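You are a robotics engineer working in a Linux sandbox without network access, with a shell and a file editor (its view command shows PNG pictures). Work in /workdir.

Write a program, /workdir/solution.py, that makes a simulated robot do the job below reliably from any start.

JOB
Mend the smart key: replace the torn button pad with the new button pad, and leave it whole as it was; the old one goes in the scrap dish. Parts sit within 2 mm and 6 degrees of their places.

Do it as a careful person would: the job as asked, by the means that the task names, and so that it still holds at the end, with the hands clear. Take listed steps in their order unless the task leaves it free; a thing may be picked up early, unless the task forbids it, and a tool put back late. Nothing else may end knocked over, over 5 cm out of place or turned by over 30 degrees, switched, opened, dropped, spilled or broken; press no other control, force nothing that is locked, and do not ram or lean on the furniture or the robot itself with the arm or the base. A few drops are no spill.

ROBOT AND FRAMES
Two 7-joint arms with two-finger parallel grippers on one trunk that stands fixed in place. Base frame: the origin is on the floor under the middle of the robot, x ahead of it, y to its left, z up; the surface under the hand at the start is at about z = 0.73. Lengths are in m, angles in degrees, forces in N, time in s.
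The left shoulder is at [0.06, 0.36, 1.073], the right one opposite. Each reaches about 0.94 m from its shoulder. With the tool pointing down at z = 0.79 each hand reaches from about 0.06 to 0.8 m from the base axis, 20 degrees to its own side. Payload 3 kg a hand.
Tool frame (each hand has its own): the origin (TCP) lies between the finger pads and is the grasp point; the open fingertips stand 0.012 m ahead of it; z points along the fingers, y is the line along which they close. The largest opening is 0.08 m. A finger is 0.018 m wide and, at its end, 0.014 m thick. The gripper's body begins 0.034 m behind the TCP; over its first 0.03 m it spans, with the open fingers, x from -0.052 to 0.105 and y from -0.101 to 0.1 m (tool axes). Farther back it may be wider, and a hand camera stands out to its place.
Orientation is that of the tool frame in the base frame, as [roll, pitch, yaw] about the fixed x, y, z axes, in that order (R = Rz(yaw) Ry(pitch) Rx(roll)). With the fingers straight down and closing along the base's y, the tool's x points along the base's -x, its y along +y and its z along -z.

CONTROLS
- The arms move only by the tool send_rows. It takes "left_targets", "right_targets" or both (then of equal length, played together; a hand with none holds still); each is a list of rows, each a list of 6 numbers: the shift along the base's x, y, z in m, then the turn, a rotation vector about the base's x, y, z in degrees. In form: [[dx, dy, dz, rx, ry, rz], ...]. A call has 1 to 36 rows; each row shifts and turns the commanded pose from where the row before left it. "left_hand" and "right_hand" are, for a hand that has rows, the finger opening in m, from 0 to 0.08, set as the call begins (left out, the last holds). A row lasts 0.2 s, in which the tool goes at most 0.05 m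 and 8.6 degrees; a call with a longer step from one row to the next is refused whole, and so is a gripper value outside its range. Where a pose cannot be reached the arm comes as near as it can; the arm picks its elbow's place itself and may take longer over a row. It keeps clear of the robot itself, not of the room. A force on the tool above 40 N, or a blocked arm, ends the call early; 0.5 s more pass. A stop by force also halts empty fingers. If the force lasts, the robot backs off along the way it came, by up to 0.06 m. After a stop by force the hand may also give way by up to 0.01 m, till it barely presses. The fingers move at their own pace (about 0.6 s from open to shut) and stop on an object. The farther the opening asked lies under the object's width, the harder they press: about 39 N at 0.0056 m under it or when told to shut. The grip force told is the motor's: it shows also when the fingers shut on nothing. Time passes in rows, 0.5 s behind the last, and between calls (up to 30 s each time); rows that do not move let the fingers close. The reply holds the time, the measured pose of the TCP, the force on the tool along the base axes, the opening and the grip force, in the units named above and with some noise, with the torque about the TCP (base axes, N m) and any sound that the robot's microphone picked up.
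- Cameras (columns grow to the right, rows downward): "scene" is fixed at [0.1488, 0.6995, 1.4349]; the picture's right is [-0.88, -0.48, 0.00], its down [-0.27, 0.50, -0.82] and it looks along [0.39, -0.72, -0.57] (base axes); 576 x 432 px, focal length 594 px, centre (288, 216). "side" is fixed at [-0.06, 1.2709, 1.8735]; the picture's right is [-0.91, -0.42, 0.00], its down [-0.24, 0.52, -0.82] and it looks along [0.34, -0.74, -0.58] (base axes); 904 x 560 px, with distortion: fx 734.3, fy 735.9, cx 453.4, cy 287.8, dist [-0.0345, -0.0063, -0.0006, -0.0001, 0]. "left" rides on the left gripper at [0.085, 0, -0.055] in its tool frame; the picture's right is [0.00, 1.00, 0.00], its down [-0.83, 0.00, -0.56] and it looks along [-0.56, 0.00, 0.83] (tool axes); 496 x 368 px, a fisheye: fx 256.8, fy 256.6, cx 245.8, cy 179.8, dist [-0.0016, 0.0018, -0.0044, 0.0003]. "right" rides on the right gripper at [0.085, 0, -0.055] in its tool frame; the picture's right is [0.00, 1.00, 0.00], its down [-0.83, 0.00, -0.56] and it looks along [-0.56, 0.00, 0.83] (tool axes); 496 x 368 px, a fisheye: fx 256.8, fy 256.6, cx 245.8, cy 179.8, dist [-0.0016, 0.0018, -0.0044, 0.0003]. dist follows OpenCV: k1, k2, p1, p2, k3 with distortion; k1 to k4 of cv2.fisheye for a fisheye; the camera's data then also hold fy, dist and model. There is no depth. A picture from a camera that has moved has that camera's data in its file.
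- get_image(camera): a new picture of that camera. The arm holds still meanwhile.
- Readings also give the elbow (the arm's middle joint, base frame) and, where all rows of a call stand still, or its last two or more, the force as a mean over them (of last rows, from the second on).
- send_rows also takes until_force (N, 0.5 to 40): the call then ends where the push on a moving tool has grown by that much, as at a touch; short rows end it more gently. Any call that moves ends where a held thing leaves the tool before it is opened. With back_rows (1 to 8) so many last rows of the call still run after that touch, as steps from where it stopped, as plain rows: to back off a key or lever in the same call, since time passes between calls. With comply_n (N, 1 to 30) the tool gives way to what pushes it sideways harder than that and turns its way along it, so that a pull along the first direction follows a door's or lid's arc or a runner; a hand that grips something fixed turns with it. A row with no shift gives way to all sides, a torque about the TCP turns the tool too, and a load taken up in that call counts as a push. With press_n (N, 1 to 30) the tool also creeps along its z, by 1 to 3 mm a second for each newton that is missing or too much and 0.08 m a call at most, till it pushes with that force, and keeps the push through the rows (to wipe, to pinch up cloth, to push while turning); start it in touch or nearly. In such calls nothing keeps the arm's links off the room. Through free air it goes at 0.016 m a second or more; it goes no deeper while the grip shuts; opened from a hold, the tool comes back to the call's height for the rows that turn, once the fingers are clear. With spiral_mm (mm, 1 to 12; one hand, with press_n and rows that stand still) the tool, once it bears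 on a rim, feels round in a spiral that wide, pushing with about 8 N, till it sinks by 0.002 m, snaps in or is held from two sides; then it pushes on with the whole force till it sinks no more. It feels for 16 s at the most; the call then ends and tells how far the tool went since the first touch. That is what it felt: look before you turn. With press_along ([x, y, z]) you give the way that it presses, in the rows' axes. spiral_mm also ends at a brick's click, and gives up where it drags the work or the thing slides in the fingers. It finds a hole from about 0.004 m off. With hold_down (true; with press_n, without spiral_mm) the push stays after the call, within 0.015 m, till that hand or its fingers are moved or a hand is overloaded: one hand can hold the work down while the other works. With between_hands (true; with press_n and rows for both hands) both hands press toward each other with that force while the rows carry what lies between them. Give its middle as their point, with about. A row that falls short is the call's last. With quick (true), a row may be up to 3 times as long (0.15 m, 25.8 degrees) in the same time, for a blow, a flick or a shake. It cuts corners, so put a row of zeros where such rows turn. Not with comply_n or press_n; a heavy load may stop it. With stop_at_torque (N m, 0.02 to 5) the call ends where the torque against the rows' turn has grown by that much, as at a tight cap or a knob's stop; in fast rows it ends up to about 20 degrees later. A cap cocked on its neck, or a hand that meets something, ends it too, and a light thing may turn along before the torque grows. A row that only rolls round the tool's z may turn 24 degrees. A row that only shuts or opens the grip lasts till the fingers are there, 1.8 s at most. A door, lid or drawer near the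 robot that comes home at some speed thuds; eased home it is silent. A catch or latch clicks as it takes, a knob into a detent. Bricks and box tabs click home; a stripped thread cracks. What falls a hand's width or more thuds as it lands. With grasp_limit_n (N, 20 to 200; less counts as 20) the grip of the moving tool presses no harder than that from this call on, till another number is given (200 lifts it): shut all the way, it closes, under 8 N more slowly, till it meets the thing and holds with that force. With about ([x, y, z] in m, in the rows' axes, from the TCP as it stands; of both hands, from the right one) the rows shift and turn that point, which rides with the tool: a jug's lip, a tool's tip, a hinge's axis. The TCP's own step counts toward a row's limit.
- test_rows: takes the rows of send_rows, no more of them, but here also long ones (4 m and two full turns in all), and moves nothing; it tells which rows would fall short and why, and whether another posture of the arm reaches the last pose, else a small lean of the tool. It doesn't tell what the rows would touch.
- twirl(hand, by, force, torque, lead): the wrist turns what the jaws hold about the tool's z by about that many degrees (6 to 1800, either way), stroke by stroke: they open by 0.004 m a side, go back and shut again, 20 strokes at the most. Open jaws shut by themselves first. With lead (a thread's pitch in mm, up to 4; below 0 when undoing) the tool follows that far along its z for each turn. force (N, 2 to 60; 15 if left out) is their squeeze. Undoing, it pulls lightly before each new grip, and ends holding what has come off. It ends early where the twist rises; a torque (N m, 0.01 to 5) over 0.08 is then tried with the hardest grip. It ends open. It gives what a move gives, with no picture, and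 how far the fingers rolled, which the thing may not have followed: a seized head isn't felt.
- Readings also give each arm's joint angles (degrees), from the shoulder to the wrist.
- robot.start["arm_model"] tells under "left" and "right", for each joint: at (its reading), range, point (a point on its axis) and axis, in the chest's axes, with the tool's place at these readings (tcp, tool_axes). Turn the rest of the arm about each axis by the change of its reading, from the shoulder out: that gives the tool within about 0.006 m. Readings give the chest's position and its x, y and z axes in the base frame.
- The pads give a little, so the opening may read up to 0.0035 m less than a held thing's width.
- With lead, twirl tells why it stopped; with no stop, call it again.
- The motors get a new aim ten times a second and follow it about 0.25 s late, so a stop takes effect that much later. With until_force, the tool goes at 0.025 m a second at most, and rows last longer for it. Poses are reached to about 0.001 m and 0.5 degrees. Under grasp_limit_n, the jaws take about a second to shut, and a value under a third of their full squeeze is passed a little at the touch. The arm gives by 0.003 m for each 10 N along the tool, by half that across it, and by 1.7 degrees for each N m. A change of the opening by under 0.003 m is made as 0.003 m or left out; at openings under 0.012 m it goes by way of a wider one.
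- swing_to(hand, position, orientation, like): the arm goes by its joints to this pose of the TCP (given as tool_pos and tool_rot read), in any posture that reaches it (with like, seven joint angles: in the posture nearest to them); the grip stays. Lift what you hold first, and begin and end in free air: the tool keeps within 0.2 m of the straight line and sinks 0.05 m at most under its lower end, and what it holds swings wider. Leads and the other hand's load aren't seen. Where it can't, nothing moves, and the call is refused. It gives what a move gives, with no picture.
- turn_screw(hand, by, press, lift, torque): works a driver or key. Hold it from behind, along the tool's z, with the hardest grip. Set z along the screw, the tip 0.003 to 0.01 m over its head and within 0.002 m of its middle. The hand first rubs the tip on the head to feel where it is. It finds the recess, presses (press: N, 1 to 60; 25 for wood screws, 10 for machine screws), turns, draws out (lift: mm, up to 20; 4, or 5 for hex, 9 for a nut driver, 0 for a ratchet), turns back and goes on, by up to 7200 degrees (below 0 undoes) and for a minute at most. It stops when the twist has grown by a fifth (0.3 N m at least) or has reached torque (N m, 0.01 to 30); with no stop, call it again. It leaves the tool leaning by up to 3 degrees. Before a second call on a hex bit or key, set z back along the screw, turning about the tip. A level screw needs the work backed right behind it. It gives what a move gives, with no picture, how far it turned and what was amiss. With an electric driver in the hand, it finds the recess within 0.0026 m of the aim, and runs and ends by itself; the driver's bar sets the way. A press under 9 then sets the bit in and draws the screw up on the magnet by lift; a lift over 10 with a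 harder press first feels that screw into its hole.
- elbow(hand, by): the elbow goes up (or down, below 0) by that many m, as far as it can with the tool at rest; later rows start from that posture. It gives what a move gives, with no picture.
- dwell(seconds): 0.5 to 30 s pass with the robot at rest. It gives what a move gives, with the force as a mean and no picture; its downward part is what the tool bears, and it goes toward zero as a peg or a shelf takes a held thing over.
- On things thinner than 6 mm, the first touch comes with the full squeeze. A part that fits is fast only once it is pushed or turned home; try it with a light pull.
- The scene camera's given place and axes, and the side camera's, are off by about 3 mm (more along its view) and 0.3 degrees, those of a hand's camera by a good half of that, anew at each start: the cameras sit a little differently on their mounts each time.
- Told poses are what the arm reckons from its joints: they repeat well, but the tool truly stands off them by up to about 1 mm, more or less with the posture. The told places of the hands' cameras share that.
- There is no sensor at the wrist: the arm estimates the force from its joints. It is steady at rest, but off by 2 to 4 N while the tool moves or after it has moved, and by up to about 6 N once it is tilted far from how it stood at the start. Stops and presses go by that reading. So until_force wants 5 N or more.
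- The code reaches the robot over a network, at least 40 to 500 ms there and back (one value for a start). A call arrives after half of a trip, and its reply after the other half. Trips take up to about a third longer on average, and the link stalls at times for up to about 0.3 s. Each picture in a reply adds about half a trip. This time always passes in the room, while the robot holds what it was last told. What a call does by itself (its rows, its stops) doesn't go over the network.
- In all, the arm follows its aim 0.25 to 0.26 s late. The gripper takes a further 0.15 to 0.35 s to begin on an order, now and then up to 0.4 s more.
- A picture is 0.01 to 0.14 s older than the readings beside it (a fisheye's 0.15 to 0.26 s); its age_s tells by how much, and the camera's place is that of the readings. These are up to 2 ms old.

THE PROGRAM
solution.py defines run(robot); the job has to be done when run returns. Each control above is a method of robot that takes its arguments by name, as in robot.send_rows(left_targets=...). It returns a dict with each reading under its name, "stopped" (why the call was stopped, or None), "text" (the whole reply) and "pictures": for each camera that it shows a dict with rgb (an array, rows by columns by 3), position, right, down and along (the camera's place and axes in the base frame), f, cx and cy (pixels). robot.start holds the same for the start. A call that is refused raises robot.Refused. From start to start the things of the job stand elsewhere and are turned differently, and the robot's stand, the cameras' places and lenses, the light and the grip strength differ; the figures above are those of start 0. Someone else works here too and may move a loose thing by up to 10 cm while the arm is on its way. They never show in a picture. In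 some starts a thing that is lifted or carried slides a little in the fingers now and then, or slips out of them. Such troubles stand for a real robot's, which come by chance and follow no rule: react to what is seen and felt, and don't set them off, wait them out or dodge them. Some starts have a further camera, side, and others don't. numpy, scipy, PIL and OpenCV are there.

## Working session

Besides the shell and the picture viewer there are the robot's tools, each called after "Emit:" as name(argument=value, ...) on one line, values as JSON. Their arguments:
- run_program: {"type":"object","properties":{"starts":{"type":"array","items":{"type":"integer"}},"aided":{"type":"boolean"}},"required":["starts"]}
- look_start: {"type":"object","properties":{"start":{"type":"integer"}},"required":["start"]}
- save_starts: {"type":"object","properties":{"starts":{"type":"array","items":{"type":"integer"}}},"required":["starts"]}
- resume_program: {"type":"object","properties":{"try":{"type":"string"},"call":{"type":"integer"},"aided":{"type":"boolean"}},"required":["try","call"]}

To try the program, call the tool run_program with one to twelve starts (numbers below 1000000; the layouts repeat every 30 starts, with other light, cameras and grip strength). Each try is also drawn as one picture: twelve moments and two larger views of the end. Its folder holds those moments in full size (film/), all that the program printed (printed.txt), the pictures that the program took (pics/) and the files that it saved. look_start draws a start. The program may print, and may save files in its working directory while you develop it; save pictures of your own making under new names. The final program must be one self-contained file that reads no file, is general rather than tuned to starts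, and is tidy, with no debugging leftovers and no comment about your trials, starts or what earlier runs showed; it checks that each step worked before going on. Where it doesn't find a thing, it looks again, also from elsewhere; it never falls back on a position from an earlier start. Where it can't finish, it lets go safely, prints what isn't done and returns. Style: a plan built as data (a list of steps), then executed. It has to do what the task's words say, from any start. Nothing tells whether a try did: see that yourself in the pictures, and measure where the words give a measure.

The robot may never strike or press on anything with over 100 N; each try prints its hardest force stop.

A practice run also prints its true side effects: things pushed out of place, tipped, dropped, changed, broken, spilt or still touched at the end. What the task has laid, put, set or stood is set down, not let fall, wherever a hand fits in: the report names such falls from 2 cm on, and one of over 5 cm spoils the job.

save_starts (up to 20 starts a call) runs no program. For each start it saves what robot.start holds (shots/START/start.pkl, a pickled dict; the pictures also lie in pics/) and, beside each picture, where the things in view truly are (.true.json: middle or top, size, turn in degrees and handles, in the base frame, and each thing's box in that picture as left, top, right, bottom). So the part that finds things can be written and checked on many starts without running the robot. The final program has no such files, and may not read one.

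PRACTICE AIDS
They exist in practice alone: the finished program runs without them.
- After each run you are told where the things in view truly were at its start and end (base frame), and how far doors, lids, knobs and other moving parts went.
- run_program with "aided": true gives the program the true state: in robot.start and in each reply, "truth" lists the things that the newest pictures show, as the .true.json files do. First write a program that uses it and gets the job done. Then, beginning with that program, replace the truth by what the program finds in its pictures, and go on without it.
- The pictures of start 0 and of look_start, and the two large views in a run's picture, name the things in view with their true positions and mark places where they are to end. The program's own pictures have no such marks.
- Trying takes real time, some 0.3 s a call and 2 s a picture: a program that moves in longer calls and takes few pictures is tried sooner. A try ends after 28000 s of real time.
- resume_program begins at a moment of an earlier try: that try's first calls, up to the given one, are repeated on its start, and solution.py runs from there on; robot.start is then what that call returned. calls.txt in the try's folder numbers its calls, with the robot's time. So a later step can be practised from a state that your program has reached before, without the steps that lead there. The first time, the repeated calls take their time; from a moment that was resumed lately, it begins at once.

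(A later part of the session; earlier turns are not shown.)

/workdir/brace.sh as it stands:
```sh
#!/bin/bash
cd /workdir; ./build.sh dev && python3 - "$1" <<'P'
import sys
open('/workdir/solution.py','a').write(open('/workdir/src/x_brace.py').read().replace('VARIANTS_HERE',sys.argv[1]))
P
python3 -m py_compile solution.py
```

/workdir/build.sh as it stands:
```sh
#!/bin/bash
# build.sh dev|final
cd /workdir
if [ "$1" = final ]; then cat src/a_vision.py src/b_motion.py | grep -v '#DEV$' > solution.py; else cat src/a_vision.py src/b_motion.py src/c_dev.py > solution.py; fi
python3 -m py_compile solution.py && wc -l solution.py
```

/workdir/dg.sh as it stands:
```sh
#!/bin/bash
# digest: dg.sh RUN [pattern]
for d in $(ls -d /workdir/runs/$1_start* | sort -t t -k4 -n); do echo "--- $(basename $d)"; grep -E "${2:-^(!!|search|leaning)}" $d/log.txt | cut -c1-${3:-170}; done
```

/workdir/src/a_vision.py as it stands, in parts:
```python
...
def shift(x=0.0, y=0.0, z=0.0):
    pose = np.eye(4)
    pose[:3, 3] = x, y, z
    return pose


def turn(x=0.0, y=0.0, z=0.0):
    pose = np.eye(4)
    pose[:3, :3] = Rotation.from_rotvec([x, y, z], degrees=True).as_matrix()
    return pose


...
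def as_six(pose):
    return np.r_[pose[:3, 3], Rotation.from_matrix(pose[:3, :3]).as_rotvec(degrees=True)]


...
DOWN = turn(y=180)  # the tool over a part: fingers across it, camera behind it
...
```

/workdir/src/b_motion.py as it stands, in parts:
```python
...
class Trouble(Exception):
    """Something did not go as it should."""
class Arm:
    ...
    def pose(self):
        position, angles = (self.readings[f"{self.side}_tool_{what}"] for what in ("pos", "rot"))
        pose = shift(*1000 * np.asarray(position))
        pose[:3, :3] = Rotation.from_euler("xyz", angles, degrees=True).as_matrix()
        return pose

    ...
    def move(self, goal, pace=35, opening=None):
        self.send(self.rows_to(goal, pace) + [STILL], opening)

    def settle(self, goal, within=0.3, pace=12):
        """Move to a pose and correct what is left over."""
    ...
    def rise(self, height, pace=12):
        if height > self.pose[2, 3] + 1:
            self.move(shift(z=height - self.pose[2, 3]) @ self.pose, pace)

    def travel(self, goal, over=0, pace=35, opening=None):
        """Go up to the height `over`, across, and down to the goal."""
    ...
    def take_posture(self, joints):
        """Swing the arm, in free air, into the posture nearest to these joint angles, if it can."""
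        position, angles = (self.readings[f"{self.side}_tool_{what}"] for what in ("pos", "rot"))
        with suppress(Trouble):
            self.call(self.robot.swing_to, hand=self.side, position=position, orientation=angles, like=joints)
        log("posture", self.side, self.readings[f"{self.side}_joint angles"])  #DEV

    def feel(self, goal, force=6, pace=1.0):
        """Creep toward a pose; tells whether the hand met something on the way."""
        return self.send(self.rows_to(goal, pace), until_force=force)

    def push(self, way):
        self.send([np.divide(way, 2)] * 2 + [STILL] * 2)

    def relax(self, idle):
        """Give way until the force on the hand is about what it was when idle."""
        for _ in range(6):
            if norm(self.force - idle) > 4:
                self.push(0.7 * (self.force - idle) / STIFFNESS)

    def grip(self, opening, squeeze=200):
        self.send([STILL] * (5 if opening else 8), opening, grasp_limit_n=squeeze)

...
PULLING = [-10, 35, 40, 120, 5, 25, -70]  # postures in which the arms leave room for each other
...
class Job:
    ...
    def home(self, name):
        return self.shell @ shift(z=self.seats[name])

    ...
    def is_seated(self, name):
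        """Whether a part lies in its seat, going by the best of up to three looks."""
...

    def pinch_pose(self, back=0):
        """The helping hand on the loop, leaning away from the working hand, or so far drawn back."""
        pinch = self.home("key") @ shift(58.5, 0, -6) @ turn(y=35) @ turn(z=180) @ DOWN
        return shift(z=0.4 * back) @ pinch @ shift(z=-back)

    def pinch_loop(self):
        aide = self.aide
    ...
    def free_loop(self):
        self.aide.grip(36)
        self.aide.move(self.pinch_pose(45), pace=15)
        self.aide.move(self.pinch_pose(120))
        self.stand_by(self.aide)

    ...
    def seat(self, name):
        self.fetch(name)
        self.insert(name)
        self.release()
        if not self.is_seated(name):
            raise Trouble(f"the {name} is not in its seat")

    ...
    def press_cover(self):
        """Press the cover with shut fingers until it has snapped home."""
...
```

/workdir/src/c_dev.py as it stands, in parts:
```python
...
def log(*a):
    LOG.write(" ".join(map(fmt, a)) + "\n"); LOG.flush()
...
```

Emit:
run_program(starts=[84,90,67,71,83,87], aided=true)

```text
start 84: the program ran to its end; ended at 753 s after 407 calls; force stops 6, the hardest at 65 N; side effects: none; picture: runs/065_start84/film.png
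truly, at the start (base frame, m): new button pad middle [0.503, -0.146, 0.747], turned -88.0 degrees; smart key cover middle [0.565, -0.11, 0.763], turned -90.0 degrees; scrap top [0.66, -0.11, 0.734], turned -115.0 degrees; polishing cloth middle [0.607, 0.253, 0.755], its own corners [[0.564, 0.228, 0.748], [0.618, 0.155, 0.733], [0.66, 0.252, 0.733], [0.544, 0.366, 0.733]], 22% lying open; smart key shell middle [0.565, -0.103, 0.757], turned -90.0 degrees; pad rest middle [0.503, -0.146, 0.738], turned -88.0 degrees; scrap dish middle [0.66, -0.11, 0.74], turned -115.0 degrees
truly, at the end (base frame, m): new button pad middle [0.503, -0.146, 0.747], turned -88.0 degrees; smart key cover middle [0.565, -0.11, 0.763], turned -92.0 degrees; scrap top [0.66, -0.11, 0.734], turned -115.0 degrees; smart key shell middle [0.565, -0.104, 0.757], turned -91.0 degrees; scrap dish middle [0.66, -0.11, 0.74], turned -115.0 degrees; pad rest middle [0.503, -0.146, 0.738], turned -88.0 degrees; care kit case middle [0.55, 0.545, 0.744], turned -90.0 degrees; polishing cloth middle [0.607, 0.253, 0.755], its own corners [[0.564, 0.228, 0.748], [0.618, 0.155, 0.733], [0.66, 0.252, 0.733], [0.544, 0.366, 0.733]], 22% lying open; smart key leaflet middle [0.91, 0.039, 0.863], turned -89.0 degrees; open plastic bag middle [0.9, -0.295, 0.789]
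The key is mended.

start 90: the program ran to its end; ended at 759 s after 506 calls; force stops 2, the hardest at 40 N; side effects: sk shell was pushed out of place; picture: runs/065_start90/film.png
truly, at the start (base frame, m): new button pad middle [0.331, -0.014, 0.747], turned -62.0 degrees; smart key cover middle [0.465, -0.01, 0.763], turned -90.0 degrees; scrap top [0.607, -0.016, 0.734], turned -87.0 degrees; polishing cloth middle [0.507, 0.353, 0.755], its own corners [[0.464, 0.328, 0.748], [0.518, 0.255, 0.733], [0.56, 0.352, 0.733], [0.444, 0.466, 0.733]], 22% lying open; smart key shell middle [0.465, -0.003, 0.757], turned -90.0 degrees; open plastic bag middle [0.8, -0.195, 0.789]; small plastic bag middle [0.808, -0.302, 0.744]; small plastic bag middle [0.813, -0.385, 0.744]; scrap dish middle [0.607, -0.016, 0.74], turned -87.0 degrees; smart key leaflet middle [0.806, 0.136, 0.863], turned -91.0 degrees; pad rest middle [0.331, -0.014, 0.738], turned -62.0 degrees; yellow screwdriver middle [0.795, -0.507, 0.75], turned 92.0 degrees; blue screwdriver middle [0.836, -0.505, 0.749], turned 98.0 degrees
truly, at the end (base frame, m): new button pad middle [0.331, -0.014, 0.747], turned -62.0 degrees; smart key cover middle [0.325, 0.15, 0.743], turned -86.0 degrees; scrap top [0.607, -0.016, 0.734], turned -87.0 degrees; smart key shell middle [0.326, 0.156, 0.737], turned -86.0 degrees; pad rest middle [0.331, -0.014, 0.738], turned -62.0 degrees; care kit case middle [0.45, 0.645, 0.744], turned -90.0 degrees; polishing cloth middle [0.507, 0.353, 0.755], its own corners [[0.464, 0.328, 0.748], [0.518, 0.255, 0.733], [0.56, 0.352, 0.733], [0.444, 0.466, 0.733]], 22% lying open; scrap dish middle [0.607, -0.016, 0.74], turned -87.0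 degrees
exp: the key does not go into its seat
Not done: exp

start 67: the program ran to its end; ended at 613 s after 349 calls; force stops 0; side effects: none; picture: runs/065_start67/film.png
truly, at the start (base frame, m): new button pad middle [0.516, 0.013, 0.747], turned -80.0 degrees; smart key cover middle [0.615, 0.04, 0.763], turned -90.0 degrees; scrap top [0.74, 0.022, 0.734], turned -76.0 degrees; smart key shell middle [0.615, 0.047, 0.757], turned -90.0 degrees; pad rest middle [0.516, 0.013, 0.738], turned -80.0 degrees; polishing cloth middle [0.657, 0.403, 0.755], its own corners [[0.614, 0.378, 0.748], [0.668, 0.305, 0.733], [0.71, 0.402, 0.733], [0.594, 0.516, 0.733]], 22% lying open
truly, at the end (base frame, m): new button pad middle [0.516, 0.013, 0.747], turned -80.0 degrees; smart key cover middle [0.615, 0.04, 0.763], turned -90.0 degrees; scrap top [0.74, 0.022, 0.734], turned -76.0 degrees; smart key shell middle [0.615, 0.046, 0.757], turned -90.0 degrees; pad rest middle [0.516, 0.013, 0.738], turned -80.0 degrees; scrap dish middle [0.74, 0.022, 0.74], turned -76.0 degrees; polishing cloth middle [0.657, 0.403, 0.755], its own corners [[0.614, 0.378, 0.748], [0.668, 0.305, 0.733], [0.71, 0.402, 0.733], [0.594, 0.516, 0.733]], 22% lying open; smart key leaflet middle [0.958, 0.148, 0.863], turned -92.0 degrees; open plastic bag middle [0.95, -0.145, 0.789]
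The key is mended.

start 71: the program ran to its end; ended at 544 s after 335 calls; force stops 0; side effects: none; picture: runs/065_start71/film.png
truly, at the start (base frame, m): new button pad middle [0.465, -0.032, 0.747], turned -115.0 degrees; smart key cover middle [0.565, -0.01, 0.763], turned -90.0 degrees; scrap top [0.71, -0.002, 0.734], turned -71.0 degrees; polishing cloth middle [0.607, 0.353, 0.755], its own corners [[0.564, 0.328, 0.748], [0.618, 0.255, 0.733], [0.66, 0.351, 0.733], [0.544, 0.466, 0.733]], 22% lying open; pad rest middle [0.465, -0.032, 0.738], turned -115.0 degrees; smart key shell middle [0.565, -0.003, 0.757], turned -90.0 degrees; smart key leaflet middle [0.909, 0.171, 0.863], turned -92.0 degrees; scrap dish middle [0.71, -0.002, 0.74], turned -71.0 degrees
truly, at the end (base frame, m): new button pad middle [0.465, -0.032, 0.747], turned -115.0 degrees; smart key cover middle [0.565, -0.011, 0.763], turned -90.0 degrees; scrap top [0.71, -0.002, 0.734], turned -71.0 degrees; smart key shell middle [0.565, -0.004, 0.757], turned -91.0 degrees; pad rest middle [0.465, -0.032, 0.738], turned -115.0 degrees; scrap dish middle [0.71, -0.002, 0.74], turned -71.0 degrees; polishing cloth middle [0.607, 0.353, 0.755], its own corners [[0.564, 0.328, 0.748], [0.618, 0.255, 0.733], [0.66, 0.351, 0.733], [0.544, 0.466, 0.733]], 22% lying open; smart key leaflet middle [0.909, 0.171, 0.863], turned -92.0 degrees; open plastic bag middle [0.9, -0.195, 0.789]
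The key is mended.

start 83: the program ran to its end; ended at 524 s after 343 calls; force stops 5, the hardest at 56 N; side effects: none; picture: runs/065_start83/film.png
truly, at the start (base frame, m): new button pad middle [0.433, -0.01, 0.747], turned -60.0 degrees; smart key cover middle [0.515, -0.01, 0.763], turned -90.0 degrees; scrap top [0.654, -0.002, 0.734], turned -105.0 degrees; polishing cloth middle [0.557, 0.353, 0.755], its own corners [[0.514, 0.328, 0.748], [0.568, 0.255, 0.733], [0.61, 0.352, 0.733], [0.494, 0.466, 0.733]], 22% lying open; smart key shell middle [0.515, -0.003, 0.757], turned -90.0 degrees; pad rest middle [0.433, -0.01, 0.738], turned -60.0 degrees; scrap dish middle [0.654, -0.002, 0.74], turned -105.0 degrees; smart key leaflet middle [0.861, 0.124, 0.863], turned -89.0 degrees
truly, at the end (base frame, m): new button pad middle [0.433, -0.01, 0.747], turned -60.0 degrees; smart key cover middle [0.515, -0.01, 0.763], turned -92.0 degrees; scrap top [0.654, -0.002, 0.734], turned -105.0 degrees; smart key shell middle [0.515, -0.004, 0.757], turned -91.0 degrees; pad rest middle [0.433, -0.01, 0.738], turned -60.0 degrees; scrap dish middle [0.654, -0.002, 0.74], turned -105.0 degrees; care kit case middle [0.5, 0.645, 0.744], turned -90.0 degrees; polishing cloth middle [0.557, 0.353, 0.755], its own corners [[0.514, 0.328, 0.748], [0.568, 0.255, 0.733], [0.61, 0.352, 0.733], [0.494, 0.466, 0.733]], 22% lying open; smart key leaflet middle [0.861, 0.124, 0.863], turned -89.0 degrees; open plastic bag middle [0.85, -0.195, 0.789]
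The key is mended.

start 87: the program ran to its end; ended at 626 s after 345 calls; force stops 0; side effects: none; picture: runs/065_start87/film.png
truly, at the start (base frame, m): new button pad middle [0.409, 0.029, 0.747], turned -92.0 degrees; smart key cover middle [0.465, 0.04, 0.763], turned -90.0 degrees; scrap top [0.584, 0.057, 0.734], turned -148.0 degrees; smart key leaflet middle [0.797, 0.215, 0.863], turned -90.0 degrees; open plastic bag middle [0.8, -0.145, 0.789]; polishing cloth middle [0.507, 0.403, 0.755], its own corners [[0.464, 0.378, 0.748], [0.518, 0.305, 0.733], [0.56, 0.402, 0.733], [0.444, 0.516, 0.733]], 22% lying open; small plastic bag middle [0.808, -0.252, 0.744]; small plastic bag middle [0.813, -0.335, 0.744]; scrap dish middle [0.584, 0.057, 0.74], turned -148.0 degrees; smart key shell middle [0.465, 0.047, 0.757], turned -90.0 degrees; yellow screwdriver middle [0.795, -0.457, 0.75], turned 92.0 degrees; work board middle [0.938, -0.322, 0.736], turned 89.0 degrees; blue screwdriver middle [0.836, -0.455, 0.749], turned 98.0 degrees; bag of spare parts middle [1.0, -0.172, 0.772]
truly, at the end (base frame, m): new button pad middle [0.409, 0.029, 0.747], turned -92.0 degrees; smart key cover middle [0.465, 0.04, 0.763], turned -90.0 degrees; scrap top [0.584, 0.057, 0.734], turned -148.0 degrees; smart key shell middle [0.465, 0.046, 0.757], turned -91.0 degrees; pad rest middle [0.409, 0.029, 0.738], turned -92.0 degrees; scrap dish middle [0.584, 0.057, 0.74], turned -148.0 degrees; polishing cloth middle [0.507, 0.403, 0.755], its own corners [[0.464, 0.378, 0.748], [0.518, 0.305, 0.733], [0.56, 0.402, 0.733], [0.444, 0.516, 0.733]], 22% lying open; smart key leaflet middle [0.797, 0.215, 0.863], turned -90.0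 degrees; open plastic bag middle [0.8, -0.145, 0.789]
The key is mended.
```

```bash
cd /workdir && cat > bs.py <<'E'
import sys,glob,re,collections
tab=collections.defaultdict(list)
for d in sorted(glob.glob('/workdir/runs/%s_start*'%sys.argv[1])):
    for l in open(d+'/log.txt'):
        if l.startswith('!!'): print(d[-10:],l[:150].strip())
        if l.startswith('X ') and not l.startswith('X reset'):
            w=l.split(); steps=re.findall(r'\(([-\d.]+) \[(-?\d+), (-?\d+), (-?\d+)\]',l)
            peak=max([-int(s[3]) for s in steps]+[0]); rise=max([float(s[0]) for s in steps[:-1]]+[0])
            tab[w[1]].append((d.split('start')[1],w[2],'STOP' in l,' sq ' in l,peak,rise))
            if w[2]=='FAIL' or 'STOP' in l: print(d[-10:],l[:420].strip())
for k,v in tab.items():
    print(k,len(v),'fail',sum(x[1]=='FAIL' for x in v),'stop',sum(x[2] for x in v),'sq',sum(x[3] for x in v),' '.join('%s:%d/%.1f'%(x[0],x[4],x[5]) for x in v))
E
python3 bs.py 065
```

```text
65_start67 X fast9 FAIL grip 23.50  [15.0, 3.0, 8.0]  (2.8 [4, -7, -18] [15, 6, 13])
65_start71 X fast9 FAIL grip 20.10  [14.0, 4.0, 5.0]  (3.8 [-6, -2, -8] [6, 3, 5])
65_start84 X fast9 FAIL grip 20.90  [18.0, 5.0, 8.0] STOP stopped in row 6 (left hand): the force
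65_start84 X slow9 FREE grip 20.80  [15.0, 5.0, 6.0] STOP stopped in row 2 (left hand): the force  (0.0 [-1, -2, -6] [15, 5, 6]) (0.2 [-1, -3, -9] [15, 5, 6]) (1.3 [-2, -3, -12] [15, 6, 8])
65_start84 X fast9 FAIL grip 20.80  [18.0, 5.0, 8.0]  (8.5 [0, -4, -6] [12, 3, 12])
65_start90 X fast9 FAIL grip 24.70 sq [16.0, 2.0, 8.0]  (10.2 [-3, -1, -4] [8, 2, 10])
65_start90 X slow9 FAIL grip 24.30  [14.0, 1.0, 7.0]  (0.0 [-2, -1, -6] [14, 2, 7]) (0.3 [-2, -2, -12] [14, 2, 8]) (1.5 [-2, -3, -14] [13, 2, 8]) (7.0 [-5, 0, -6] [7, 1, 7])
65_start90 X slow11d5 FAIL grip 24.30  [13.0, 6.0, 11.0]  (0.1 [-2, -1, -6] [13, 6, 11]) (0.4 [-2, -2, -12] [13, 6, 12]) (1.3 [-2, -2, -12] [14, 6, 12]) (6.6 [-2, 0, -5] [11, 6, 13])
65_start90 X fast9 FAIL grip 24.00  [15.0, 1.0, 7.0]  (9.2 [-3, -1, -7] [7, 0, 9])
65_start90 X slow9 FAIL grip 24.00  [15.0, 1.0, 7.0]  (0.0 [-2, -1, -6] [15, 2, 8]) (0.5 [-2, -2, -11] [14, 2, 8]) (1.3 [-1, -3, -14] [15, 2, 9]) (6.7 [-4, 1, -5] [7, 1, 6])
65_start90 X fast9 FAIL grip 23.70  [16.0, 5.0, 8.0]  (10.4 [-2, -2, -7] [8, 2, 8])
65_start90 !! the key does not go into its seat
fast9 28 fail 7 stop 1 sq 2 67:18/0.0 67:0/0.0 67:1/0.0 67:3/0.0 67:2/0.0 71:8/0.0 71:1/0.0 71:2/0.0 71:0/0.0 71:1/0.0 83:1/0.0 83:0/0.0 83:0/0.0 83:0/0.0 83:0/0.0 84:0/0.0 84:0/0.0 84:6/0.0 84:2/0.0 84:1/0.0 87:0/0.0 87:0/0.0 87:1/0.0 87:0/0.0 87:1/0.0 90:4/0.0 90:7/0.0 90:7/0.0
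slow9 27 fail 2 stop 1 sq 0 67:9/0.2 67:10/0.2 67:11/0.2 67:12/0.6 67:12/0.5 71:11/0.3 71:13/0.5 71:11/0.3 71:12/0.2 71:13/0.3 83:11/0.2 83:12/0.3 83:11/0.3 83:11/0.2 83:8/0.1 84:12/0.2 84:12/0.4 84:13/0.4 84:10/0.2 84:9/0.1 87:11/0.2 87:10/0.1 87:16/1.0 87:8/0.1 87:13/0.3 90:14/1.5 90:14/1.3
slow11d5 17 fail 1 stop 0 sq 2 67:12/0.2 67:10/0.2 67:11/0.2 67:11/0.3 67:10/0.2 71:12/0.4 71:7/0.1 71:13/0.2 71:12/0.3 71:12/0.3 84:11/0.4 87:14/0.4 87:17/0.5 87:14/0.3 87:14/0.2 87:6/0.1 90:12/1.3
```

```bash
cd /workdir && for s in 84 83; do echo "--- $s"; grep -B3 -A1 'passed its limit' runs/065_start$s/log.txt | grep -v '^X' | cut -c1-150 | head -40; done; echo; echo --- 90;  grep -vE '^      #' runs/065_start90/log.txt | sed -n '/== exp/,$p' | cut -c1-200 | tail -60
```

```text
--- 84
joints [32.00 42.80 6.20 107.10 70.90 24.90 -118.80] [-16.70 41.50 38.50 127.30 9.90 12.00 -87.20]
      #30 l n4 [566.1, -53.2, 764.5] F [-6.00 17.50 9.10] g 25.1/21  
      #31 r n8 [565.5, -101.4, 775.9] F [2.70 1.30 2.20] g 41.6/21  
      #32 r n6 [565.4, -102.0, 782.6] F [0.40 0.70 3.00] g 41.6/21 stopped in row 6 (left hand): the force on the tool passed its limit at 54 N (the r
--
      #72 r n4 [565.4, -100.5, 775.9] F [2.80 -1.00 -5.60] g 41.6/21  
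      #73 r n4 [565.4, -100.5, 776.1] F [3.20 -0.90 -8.30] g 41.6/21  
      #74 r n4 [565.6, -100.3, 777.2] F [3.20 -1.60 -11.80] g 41.6/21  
      #75 r n4 [566.2, -99.6, 781.3] F [-0.10 -1.50 -0.30] g 41.6/21 stopped in row 2 (left hand): the force on the tool passed its limit at 40 N (the
--
      #86 l n2 [564.9, -50.9, 764.2] F [-1.00 1.10 0.00] g 36.0/0  
      #87 l n2 [564.7, -50.1, 764.6] F [-0.60 1.20 0.40] g 36.0/0  
      #88 l n8 [564.6, -50.1, 764.5] F [-0.80 1.30 0.50] g 24.8/21  
      #89 l n4 [565.6, -52.6, 763.2] F [0.20 1.90 0.70] g 25.1/20 stopped in row 3 (left hand): the force on the tool passed its limit at 40 N (the re
      #90 r n5 [565.2, -100.3, 775.4] F [1.70 0.70 -1.50] g 51.8/0  
--
      #270 l n2 [564.1, -50.8, 765.1] F [-0.50 0.20 0.80] g 36.3/0  
      #271 l n2 [563.9, -50.4, 764.6] F [0.00 0.10 0.80] g 36.3/0  
      #272 l n8 [563.9, -50.4, 764.7] F [0.40 0.10 0.80] g 24.8/21  
      #273 l n4 [565.8, -52.8, 763.5] F [-0.60 0.60 0.90] g 25.1/21 stopped in row 3 (left hand): the force on the tool passed its limit at 65 N (the 
      #274 r n5 [565.3, -100.7, 775.0] F [0.90 0.80 0.10] g 51.8/0  
--
      #330 l n2 [567.1, -51.8, 764.9] F [0.50 0.30 0.10] g 36.3/0  
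      #331 l n2 [566.5, -52.2, 764.8] F [0.50 0.60 0.60] g 36.3/0  
      #332 l n8 [566.6, -52.1, 764.8] F [1.00 0.80 0.50] g 24.8/21  
      #333 l n4 [566.3, -53.7, 763.9] F [0.10 1.50 0.70] g 25.1/21 stopped in row 4 (left hand): the force on the tool passed its limit at 48 N (the r
      #334 r n5 [565.7, -101.6, 775.4] F [0.50 -0.20 0.50] g 51.8/0  
--
      #393 l n2 [567.5, -52.0, 764.0] F [0.50 0.40 0.60] g 36.3/0  
      #394 l n2 [567.2, -52.1, 765.0] F [0.70 0.40 0.70] g 36.3/0  
      #395 l n8 [566.6, -51.4, 764.8] F [-1.70 1.90 1.00] g 24.8/21  
      #396 l n4 [566.4, -53.9, 764.0] F [-1.80 1.30 2.30] g 25.1/21 stopped in row 4 (left hand): the force on the tool passed its limit at 57 N (the 
      #397 r n5 [565.4, -101.5, 775.6] F [1.80 0.70 -1.00] g 51.8/0  
--- 83
      #71 r n2 [514.8, -1.6, 774.6] F [-0.40 0.80 -1.00] g 51.7/0  
      #72 l n2 [515.3, 48.8, 764.0] F [-3.10 -2.90 -2.10] g 36.1/0  
      #73 l n8 [515.4, 49.0, 763.9] F [-1.20 -1.20 -2.90] g 24.8/22  
      #74 l n4 [516.3, 47.5, 763.2] F [-2.30 -0.50 -2.40] g 25.2/23 stopped in row 4 (left hand): the force on the tool passed its limit at 40 N (the 
      #75 r n5 [514.9, -1.7, 774.6] F [0.00 0.80 -0.90] g 51.7/0  
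--
      #138 l n2 [516.4, 49.2, 763.4] F [-3.60 -1.30 -3.60] g 36.1/0  
      #139 l n2 [516.4, 47.8, 765.0] F [-3.40 -0.70 -0.90] g 36.1/0  
      #140 l n8 [516.4, 47.7, 765.0] F [-2.90 -0.90 -0.90] g 25.0/23  
      #141 l n4 [516.4, 46.0, 763.9] F [-1.90 -0.20 -1.90] g 25.2/23 stopped in row 4 (left hand): the force on the tool passed its limit at 40 N (the
      #142 r n5 [514.5, -1.5, 775.2] F [0.10 0.10 -2.20] g 51.7/0  
--
      #199 l n2 [516.4, 48.9, 764.4] F [-1.90 -2.50 -1.90] g 36.1/0  
      #200 l n2 [516.4, 47.9, 764.3] F [-3.20 -1.70 -1.50] g 36.1/0  
      #201 l n8 [516.3, 47.9, 764.3] F [-2.40 -1.80 -1.20] g 25.0/23  
      #202 l n4 [516.8, 46.4, 763.8] F [-3.70 -1.40 -2.30] g 25.2/23 stopped in row 4 (left hand): the force on the tool passed its limit at 42 N (the
      #203 r n5 [515.7, -1.6, 774.6] F [0.30 1.10 -0.40] g 51.7/0  
--
      #262 l n2 [516.2, 47.8, 764.4] F [-2.90 -1.70 -1.60] g 36.1/0  
      #263 l n2 [516.6, 48.9, 764.2] F [-3.60 -1.20 -1.10] g 36.1/0  
      #264 l n8 [516.7, 48.9, 763.8] F [-2.00 -1.10 0.50] g 25.0/23  
      #265 l n4 [516.8, 47.0, 763.3] F [-2.30 -1.60 -0.40] g 25.2/23 stopped in row 4 (left hand): the force on the tool passed its limit at 48 N (the
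      #266 r n5 [514.7, -2.4, 775.2] F [0.30 1.70 -2.50] g 51.7/0  
--
      #329 l n2 [517.1, 48.7, 763.4] F [-2.30 -0.70 -1.30] g 36.1/0  
      #330 l n2 [516.9, 48.4, 764.5] F [-1.20 -2.50 -2.30] g 36.1/0  
      #331 l n8 [516.8, 48.4, 764.5] F [-1.10 -1.60 -2.20] g 25.0/23  
      #332 l n4 [517.0, 46.7, 763.4] F [-3.90 -0.60 1.50] g 25.2/23 stopped in row 4 (left hand): the force on the tool passed its limit at 56 N (the 
      #333 r n5 [515.0, -1.2, 774.8] F [-0.80 0.30 -0.80] g 51.7/0  

--- 90
X reset reset
   #358 pic right t568 cover[464, -9, 765, -86, 8] shell[465, -3, 759, -86, 8]
seated key [463.0, -8.4, 771.3, 93.8, -2.1, 0.5]@0.92 [1.11, 0.38, 0.82, -2.16, 0.49, 2.37]
posture right [-23.30 18.90 62.10 138.70 18.40 18.80 -75.10]
posture left [41.60 -0.20 -14.10 148.30 70.00 31.60 -120.30]
joints [42.70 28.70 -6.50 132.30 101.70 29.20 -145.30] [-4.50 39.70 40.40 135.30 8.20 1.60 -75.50]
X reset stopped in row 4 (left hand): the force on the tool passed its limit at 40 N (the readings are from after the stop); the commanded pose is now the measured one
   #388 pic right t617 cover[467, -13, 766, -83, 3] shell[467, -7, 760, -83, 3]
seated key [466.3, -11.9, 773.2, 97.4, -1.4, 2.6]@0.99 [-3.68, -3.05, 2.72, -1.44, 2.57, 3.64]
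   #391 pic right t619
seated key [466.2, -11.9, 773.2, 97.4, -1.4, 2.8]@0.98 [-3.68, -3.05, 2.72, -1.44, 2.57, 3.64]
   #394 pic right t621
seated key [466.2, -12.2, 773.2, 97.5, -1.3, 2.5]@0.98 [-3.68, -3.05, 2.72, -1.44, 2.57, 3.64]
   #397 pic right t627
spot [324.2, 150.7, 731.5, 93.8, 0.0, 0.0]
   #401 pic right t634
close key [466.4, -11.7, 773.2, 97.4, -1.4, 2.9]@0.94
bite key [-0.24, -0.38, 10.68] 6.00
   #410 pic right t648 cover[463, -9, 774, -86, 0] shell[464, -3, 768, -86, 0]
hold cover firm [0.01, 0.17, 0.09, -0.03, -0.08, -0.03] 0.83 loose [-0.05, 0.23, 0.16, -0.25, -0.06, 0.02] 0.83
insert key [0.19, -0.17, 4.74, -0.14, -0.22, 0.07]
   #416 pic right t654 cover[464, -9, 770, -86, 0] shell[464, -3, 764, -86, 0]
hold cover firm [-0.01, 0.04, 0.05, 0.0, -0.03, 0.03] 0.81 loose [-0.05, 0.05, 0.1, -0.02, -0.01, 0.04] 0.81
insert key [0.17, -0.02, 4.63, 0.16, 0.15, 0.11]
   #424 pic right t663
hold cover firm [0.02, -0.04, 0.02, -0.01, -0.02, -0.11] 0.85 loose [-0.02, -0.07, 0.06, -0.05, -0.02, -0.19] 0.85
insert key [1.08, -0.12, 4.55, 0.15, 0.13, 0.0]
   #432 pic right t671
hold cover firm [0.01, -0.08, 0.03, 0.02, -0.05, -0.11] 0.82 loose [0.01, -0.11, 0.03, 0.12, -0.07, -0.15] 0.81
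insert key [-0.9, -0.27, 4.65, -0.13, -0.33, -0.13]
   #439 pic right t678
hold cover firm [-0.12, -0.0, 0.01, 0.02, -0.08, -0.03] 0.82 loose [-0.12, -0.02, 0.01, 0.11, -0.11, -0.06] 0.81
insert key [-0.06, 0.95, 4.8, -0.01, 0.19, 0.14]
   #444 pic right t684
hold cover firm [0.42, 0.07, -0.02, -0.01, 0.03, 0.17] 0.78 loose [-0.08, 0.03, 0.01, -0.0, -0.22, 0.06] 0.85
insert key [0.5, -1.48, 4.66, 0.27, 0.02, 0.33]
   #452 pic right t692
hold cover firm [-0.46, 0.03, 0.04, -0.02, -0.11, 0.08] 0.81 loose [-0.47, 0.06, 0.04, -0.12, -0.14, 0.11] 0.81
insert key [1.97, 0.45, 4.69, -0.05, -0.19, -0.01]
   #460 pic right t701 cover[463, -7, 769, -86, 0] shell[464, -1, 764, -86, 0]
hold cover firm [0.51, -0.0, -0.03, 0.01, 0.03, -0.0] 0.81 loose [0.56, -0.04, -0.09, 0.11, -0.0, -0.06] 0.82
insert key [-1.69, -0.37, 4.6, 0.16, 0.33, -0.1]
   #468 pic right t710 cover[464, -11, 770, -86, 0] shell[465, -5, 764, -86, 0]
hold cover firm [0.01, -0.03, -0.03, 0.02, -0.03, -0.03] 0.83 loose [0.06, -0.05, -0.07, 0.13, -0.06, -0.05] 0.82
insert key [1.31, 0.69, 4.35, 0.39, 0.0, 0.08]
   #476 pic right t719 cover[463, -9, 770, -86, 0] shell[463, -2, 764, -86, 0]
hold cover firm [-0.43, 0.02, 0.04, 0.03, -0.3, -0.02] 0.82 loose [-0.44, -0.06, 0.01, 0.25, -0.43, -0.18] 0.86
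insert key [-0.75, -1.0, 4.61, -0.08, -0.0, 0.03]
   #480 pic right t723 cover[465, -10, 769, -86, 0] shell[465, -4, 764, -86, 0]
hold cover firm [-0.06, -0.0, 0.01, 0.04, 0.0, 0.05] 0.83 loose [-0.06, -0.09, 0.01, 0.23, -0.02, -0.09] 0.82
insert key [1.58, -1.26, 4.91, 0.05, -0.1, 0.09]
   #488 pic right t731 cover[465, -8, 770, -86, 0] shell[465, -1, 764, -86, 0]
hold cover firm [0.23, -0.04, -0.03, 0.04, 0.04, -0.05] 0.79 loose [0.31, -0.12, -0.03, 0.29, 0.08, -0.15] 0.80
insert key [-0.98, 0.59, 4.69, 0.1, -0.06, 0.04]
   #493 pic right t737 cover[463, -10, 769, -86, 0] shell[464, -4, 764, -86, 0]
hold cover firm [0.07, -0.01, -0.02, 0.04, -0.02, -0.02] 0.79 loose [3.89, 0.03, -0.55, 0.1, 1.34, 0.05] 0.80
!! the key does not go into its seat
set down key [324.2, 150.3, 750.4, 93.8, -0.2, 0.0] [324.2, 150.7, 750.5, 93.8, 0.0, 0.0]
   #505 pic right t759 cover[325, 150, 743, -86, 0] shell[326, 156, 737, -86, 0]
   #506 pic scene t759
```

```bash
cd /workdir && cat > src/x_vmax.py <<'E'

def brace_exp(self):
    work, aide = self.work, self.aide
    key = self.home("key")
    R = key[:3, :3]
    loc = lambda f: f @ R
    first = True
    for P in VARIANTS:
        ahead, high, lean = P.get("grasp", (8.5, 4.5, 27))
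        grasp = key @ shift(ahead, 0, high) @ turn(y=-lean) @ DOWN
        try:
            if first:
                work.travel(shift(z=140) @ grasp, opening=52)
                work.take_posture(PULLING)
                work.move(shift(z=35) @ grasp)
                work.settle(grasp, within=0.4)
                self.pinch_loop()
                first = False
            else:
                work.settle(grasp, within=0.4)
                aide.settle(self.pinch_pose(), within=0.4)
                aide.grip(0)
            wi, ai = work.force, aide.force
            aide.push(R @ P["push"])
            work.grip(0)
            popped = not self.latched
            if popped:
                work.grip(work.gap + 8); work.grip(0)
            z0, trace, stop, peak = work.pose[2, 3], [], "", 0
            braced = loc(aide.force - ai)
            try:
                for k in range(22):
                    f = loc(work.force - wi)
                    step = np.array([0, 0, P.get("step", 1.2)])
                    if "null" in P: step[:2] = np.clip((f[:2] - P["null"]) / 4, -1.5, 1.5)
                    work.push(R @ step)
                    f = loc(work.force - wi)
                    trace.append("(%.1f %s %s)" % (work.pose[2, 3] - z0, f.round(0).astype(int).tolist(), loc(aide.force - ai).round(0).astype(int).tolist()))
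                    peak = max(peak, -f[2])
                    if not self.latched or work.pose[2, 3] - z0 > 4 or peak > 26: break
            except Trouble as t:
                stop = "STOP " + str(t)[:40]
            free = not self.latched
            log("X", P["name"], "FREE" if free else "FAIL", "peak %.0f" % peak, "sq" * popped, braced.round(0), stop, *trace[-3:])
            if free:
                aide.relax(ai)
                work.move(shift(z=4) @ grasp, pace=3)
                work.feel(shift(z=-8) @ grasp, force=18)
                work.relax(wi)
                work.grip(52)
            else:
                aide.relax(ai)
                work.move(grasp, pace=3)
                work.relax(wi)
                work.grip(52)
                aide.relax(ai)
            aide.grip(36)
            if not self.latched or work.pose[2, 3] > grasp[2, 3] + 1.5: raise Trouble("reset")
        except Trouble as t:
            log("X reset", t)
            for _ in range(3):
                with suppress(Trouble):
                    work.grip(52); self.free_loop(); break
            work.rise(self.clear)
            if not self.latched: self.press_cover()
            if not self.is_seated("key"): self.seat("key")
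            first = True
VARIANTS = VARIANTS_HERE
PLAN = PLAN[:4] + [("exp", brace_exp)]
TRIES = 1
E
sed -i 's/x_brace/x_vmax/' brace.sh
./brace.sh '[dict(name=n,push=p,null=w,grasp=(8.5,-3.5,27)) for n,p,w in [("base",(-9,0,-3),(0,0)),("side+",(-7,7,-3),(0,0)),("side-",(-7,-7,-3),(0,0)),("wpush",(-7,0,-3),(10,0)),("wpush0",(-3,0,-3),(15,0)),("none",(0,0,-3),(0,0))]]*2'
```

```text
1205 solution.py
```

Emit:
run_program(starts=[84,90,71], aided=true)

```text
start 84: the program ran to its end; ended at 488 s after 276 calls; force stops 0; side effects: none; picture: runs/066_start84/film.png
truly, at the start (base frame, m): new button pad middle [0.503, -0.146, 0.747], turned -88.0 degrees; smart key cover middle [0.565, -0.11, 0.763], turned -90.0 degrees; scrap top [0.66, -0.11, 0.734], turned -115.0 degrees; polishing cloth middle [0.607, 0.253, 0.755], its own corners [[0.564, 0.228, 0.748], [0.618, 0.155, 0.733], [0.66, 0.252, 0.733], [0.544, 0.366, 0.733]], 22% lying open; smart key shell middle [0.565, -0.103, 0.757], turned -90.0 degrees; pad rest middle [0.503, -0.146, 0.738], turned -88.0 degrees; scrap dish middle [0.66, -0.11, 0.74], turned -115.0 degrees
truly, at the end (base frame, m): new button pad middle [0.503, -0.146, 0.747], turned -88.0 degrees; smart key cover middle [0.565, -0.112, 0.766], turned -88.0 degrees; scrap top [0.66, -0.11, 0.734], turned -115.0 degrees; smart key shell middle [0.565, -0.106, 0.76], turned -88.0 degrees; scrap dish middle [0.66, -0.11, 0.74], turned -115.0 degrees; pad rest middle [0.503, -0.146, 0.738], turned -88.0 degrees; care kit case middle [0.55, 0.545, 0.744], turned -90.0 degrees; polishing cloth middle [0.607, 0.253, 0.755], its own corners [[0.564, 0.228, 0.748], [0.618, 0.155, 0.733], [0.66, 0.252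, 0.733], [0.544, 0.366, 0.733]], 22% lying open; smart key leaflet middle [0.91, 0.039, 0.863], turned -89.0 degrees; open plastic bag middle [0.9, -0.295, 0.789]
exp: the cover does not lie flat on the shell
Not done: exp

start 90: the program ran to its end; ended at 536 s after 347 calls; force stops 0; side effects: none; picture: runs/066_start90/film.png
truly, at the start (base frame, m): new button pad middle [0.331, -0.014, 0.747], turned -62.0 degrees; smart key cover middle [0.465, -0.01, 0.763], turned -90.0 degrees; scrap top [0.607, -0.016, 0.734], turned -87.0 degrees; polishing cloth middle [0.507, 0.353, 0.755], its own corners [[0.464, 0.328, 0.748], [0.518, 0.255, 0.733], [0.56, 0.352, 0.733], [0.444, 0.466, 0.733]], 22% lying open; smart key shell middle [0.465, -0.003, 0.757], turned -90.0 degrees; open plastic bag middle [0.8, -0.195, 0.789]; small plastic bag middle [0.808, -0.302, 0.744]; small plastic bag middle [0.813, -0.385, 0.744]; scrap dish middle [0.607, -0.016, 0.74], turned -87.0 degrees; smart key leaflet middle [0.806, 0.136, 0.863], turned -91.0 degrees; pad rest middle [0.331, -0.014, 0.738], turned -62.0 degrees; yellow screwdriver middle [0.795, -0.507, 0.75], turned 92.0 degrees; blue screwdriver middle [0.836, -0.505, 0.749], turned 98.0 degrees
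truly, at the end (base frame, m): new button pad middle [0.331, -0.014, 0.747], turned -62.0 degrees; smart key cover middle [0.466, -0.013, 0.766], turned -90.0 degrees; scrap top [0.607, -0.016, 0.734], turned -87.0 degrees; smart key shell middle [0.466, -0.007, 0.76], turned -90.0 degrees; pad rest middle [0.331, -0.014, 0.738], turned -62.0 degrees; scrap dish middle [0.607, -0.016, 0.74], turned -87.0 degrees; care kit case middle [0.45, 0.645, 0.744], turned -90.0 degrees; polishing cloth middle [0.507, 0.353, 0.755], its own corners [[0.464, 0.328, 0.748], [0.518, 0.255, 0.733], [0.56, 0.352, 0.733], [0.444, 0.466, 0.733]], 22% lying open; smart key leaflet middle [0.806, 0.136, 0.863], turned -91.0 degrees; open plastic bag middle [0.8, -0.195, 0.789]
exp: the cover does not lie flat on the shell
Not done: exp

start 71: the program ran to its end; ended at 854 s after 550 calls; force stops 0; side effects: none; picture: runs/066_start71/film.png
truly, at the start (base frame, m): new button pad middle [0.465, -0.032, 0.747], turned -115.0 degrees; smart key cover middle [0.565, -0.01, 0.763], turned -90.0 degrees; scrap top [0.71, -0.002, 0.734], turned -71.0 degrees; polishing cloth middle [0.607, 0.353, 0.755], its own corners [[0.564, 0.328, 0.748], [0.618, 0.255, 0.733], [0.66, 0.351, 0.733], [0.544, 0.466, 0.733]], 22% lying open; pad rest middle [0.465, -0.032, 0.738], turned -115.0 degrees; smart key shell middle [0.565, -0.003, 0.757], turned -90.0 degrees; smart key leaflet middle [0.909, 0.171, 0.863], turned -92.0 degrees; scrap dish middle [0.71, -0.002, 0.74], turned -71.0 degrees
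truly, at the end (base frame, m): new button pad middle [0.465, -0.032, 0.747], turned -115.0 degrees; smart key cover middle [0.565, -0.01, 0.763], turned -90.0 degrees; scrap top [0.71, -0.002, 0.734], turned -71.0 degrees; smart key shell middle [0.565, -0.003, 0.757], turned -90.0 degrees; pad rest middle [0.465, -0.032, 0.738], turned -115.0 degrees; scrap dish middle [0.71, -0.002, 0.74], turned -71.0 degrees; polishing cloth middle [0.607, 0.353, 0.755], its own corners [[0.564, 0.328, 0.748], [0.618, 0.255, 0.733], [0.66, 0.351, 0.733], [0.544, 0.466, 0.733]], 22% lying open; care kit case middle [0.55, 0.645, 0.744], turned -90.0 degrees; smart key leaflet middle [0.909, 0.171, 0.863], turned -92.0 degrees; open plastic bag middle [0.9, -0.195, 0.789]
The key is mended.
```

```bash
cd /workdir && ./dg.sh 066 '^(X|!!)' 230
```

```text
--- 066_start71
X base FREE peak 3  [14.0, 5.0, 8.0]  (0.0 [-1, -1, -3] [14, 5, 8]) (1.5 [-1, -1, -3] [14, 5, 8])
X side+ FAIL peak 15  [11.0, -9.0, 4.0]  (0.8 [-2, 1, -13] [12, -8, 6]) (1.7 [3, -2, -15] [12, -8, 8]) (5.5 [-7, 4, -7] [8, -10, 6])
X reset reset
X side- FREE peak 14  [16.0, 20.0, 12.0]  (0.1 [-1, 1, -10] [16, 20, 11]) (0.2 [-1, -2, -14] [16, 20, 12]) (3.0 [0, 2, -12] [15, 19, 11])
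X wpush FREE peak 7  [12.0, 3.0, 6.0]  (0.1 [9, -4, -6] [11, 3, 7]) (0.1 [9, -2, -7] [11, 3, 7]) (0.6 [9, 0, -7] [11, 3, 7])
X wpush0 FREE peak 10  [6.0, 2.0, 5.0]  (0.2 [12, -3, -7] [6, 3, 7]) (0.8 [14, -3, -10] [6, 3, 8]) (1.8 [10, -1, -8] [6, 2, 7])
X reset reset
X none FAIL peak 9  [1.0, 2.0, 6.0]  (3.2 [0, 2, -9] [0, 0, 7]) (4.0 [-1, 0, -8] [0, 1, 7]) (5.5 [-1, -1, -8] [0, 1, 8])
X reset reset
X base FREE peak 13  [15.0, 4.0, 8.0]  (0.3 [1, -1, -12] [15, 4, 8]) (1.2 [-2, 0, -13] [16, 4, 10]) (7.4 [-4, 2, -4] [12, 2, 8])
X reset reset
X side+ FREE peak 17  [10.0, -9.0, 5.0]  (1.8 [1, -1, -16] [11, -8, 8]) (2.2 [-1, 2, -17] [11, -8, 8]) (8.8 [-3, 6, -4] [4, -10, 5])
X reset reset
X side- FREE peak 16  [15.0, 20.0, 12.0]  (0.1 [1, 0, -14] [15, 21, 12]) (0.4 [-3, 1, -16] [15, 21, 12]) (9.0 [0, 4, -1] [14, 19, 11])
X wpush FREE peak 12  [12.0, 4.0, 7.0]  (0.2 [8, -1, -9] [12, 4, 8]) (0.3 [10, -1, -11] [12, 4, 8]) (2.0 [8, 0, -12] [12, 4, 7])
X reset reset
X wpush0 FREE peak 10  [4.0, 1.0, 7.0]  (0.1 [12, -3, -8] [3, 2, 7]) (0.2 [12, -3, -10] [3, 3, 8]) (2.0 [11, 0, -8] [3, 2, 9])
X none FAIL peak 8  [0.0, 1.0, 7.0]  (1.6 [2, 1, -8] [1, 1, 8]) (3.7 [0, 0, -8] [0, 0, 7]) (4.6 [0, 0, -8] [0, 0, 7])
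X reset reset
--- 066_start84
X base FAIL peak 16 sq [16.0, 4.0, 7.0]  (2.1 [0, -3, -14] [17, 6, 10]) (2.6 [-2, 0, -16] [17, 6, 10]) (8.2 [-4, 2, -8] [8, 1, 11])
X reset reset
X side+ FAIL peak 15  [9.0, -8.0, 5.0]  (1.4 [1, 1, -13] [11, -5, 9]) (2.9 [2, 1, -15] [9, -6, 10]) (6.6 [-4, 4, -7] [5, -8, 7])
X reset reset
X side- FAIL peak 16  [16.0, 20.0, 11.0]  (1.0 [1, -1, -15] [16, 21, 12]) (1.5 [0, -1, -16] [17, 21, 12]) (6.2 [-1, 3, -10] [16, 21, 12])
X reset reset
X wpush FREE peak 18  [14.0, 3.0, 8.0]  (2.0 [9, -2, -17] [14, 7, 12]) (2.6 [11, -1, -18] [14, 7, 12]) (11.3 [0, 3, 0] [5, 0, 10])
X reset reset
!! the cover does not lie flat on the shell
--- 066_start90
X base FAIL peak 14 sq [15.0, 2.0, 9.0]  (1.3 [1, -3, -13] [14, 3, 11]) (2.3 [-1, 2, -14] [14, 2, 11]) (7.1 [-4, 2, -8] [9, 1, 12])
X reset reset
X side+ FAIL peak 11  [12.0, -10.0, 5.0]  (0.2 [-1, 2, -9] [12, -10, 5]) (1.5 [-3, 0, -11] [12, -10, 7]) (4.5 [-4, 2, -8] [6, -12, 5])
X reset reset
X side- FAIL peak 15  [15.0, 17.0, 10.0]  (0.6 [-2, 2, -14] [15, 17, 10]) (1.6 [0, 2, -15] [15, 17, 10]) (5.0 [2, -2, -12] [14, 18, 11])
X reset reset
X wpush FAIL peak 18  [11.0, 2.0, 8.0]  (2.1 [10, -1, -13] [10, 3, 12]) (2.4 [10, -2, -18] [10, 3, 13]) (8.0 [0, 3, -10] [4, -2, 9])
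X reset reset
X wpush0 FREE peak 17  [4.0, 1.0, 5.0]  (2.0 [14, -2, -16] [5, 2, 12]) (2.5 [14, -2, -17] [5, 2, 12]) (9.7 [5, 4, -3] [-5, -2, 7])
X reset reset
!! the cover does not lie flat on the shell
```

```bash
cd /workdir && python3 - <<'E'
s=open('src/x_vmax.py').read()
s=s.replace("""        grasp = key @ shift(ahead, 0, high) @ turn(y=-lean) @ DOWN
""","""        grasp = key @ shift(ahead, 0, high) @ turn(y=-lean) @ DOWN
        global PINCH
        PINCH = P.get("pinch", (58.5, -6, 35))
""")
s=s.replace("""                work.settle(grasp, within=0.4)
                aide.settle(self.pinch_pose(), within=0.4)
""","""                aide.move(self.pinch_pose(15))
                work.settle(grasp, within=0.4)
                aide.settle(self.pinch_pose(), within=0.4)
""")
s=s.replace("""            wi, ai = work.force, aide.force
""","""            wi, ai = work.force, aide.force
            log("X poses", as_six(inv(grasp) @ work.pose).round(1), as_six(inv(self.pinch_pose()) @ aide.pose).round(1), wi, ai, aide.gap)
""")
s+='''
def pinch_pose(self, back=0):
    pinch = self.home("key") @ shift(PINCH[0], 0, PINCH[1]) @ turn(y=PINCH[2]) @ turn(z=180) @ DOWN
    return shift(z=0.4 * back) @ pinch @ shift(z=-back)
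Job.pinch_pose = pinch_pose
'''
open('src/x_vmax.py','w').write(s)
E
./brace.sh '[dict(name=n,push=(-9,0,-3),null=(0,0),step=1.3,grasp=g,pinch=p) for n,g,p in [("a14",(14,4.8,30),(59,-6.5,40)),("a8",(8.5,4.5,27),(58.5,-6,35)),("a19",(18,6.8,33),(59.5,-7,45)),("a24",(23,6.8,38),(60,-7.5,48))]]*3'
```

```text
1205 solution.py
```

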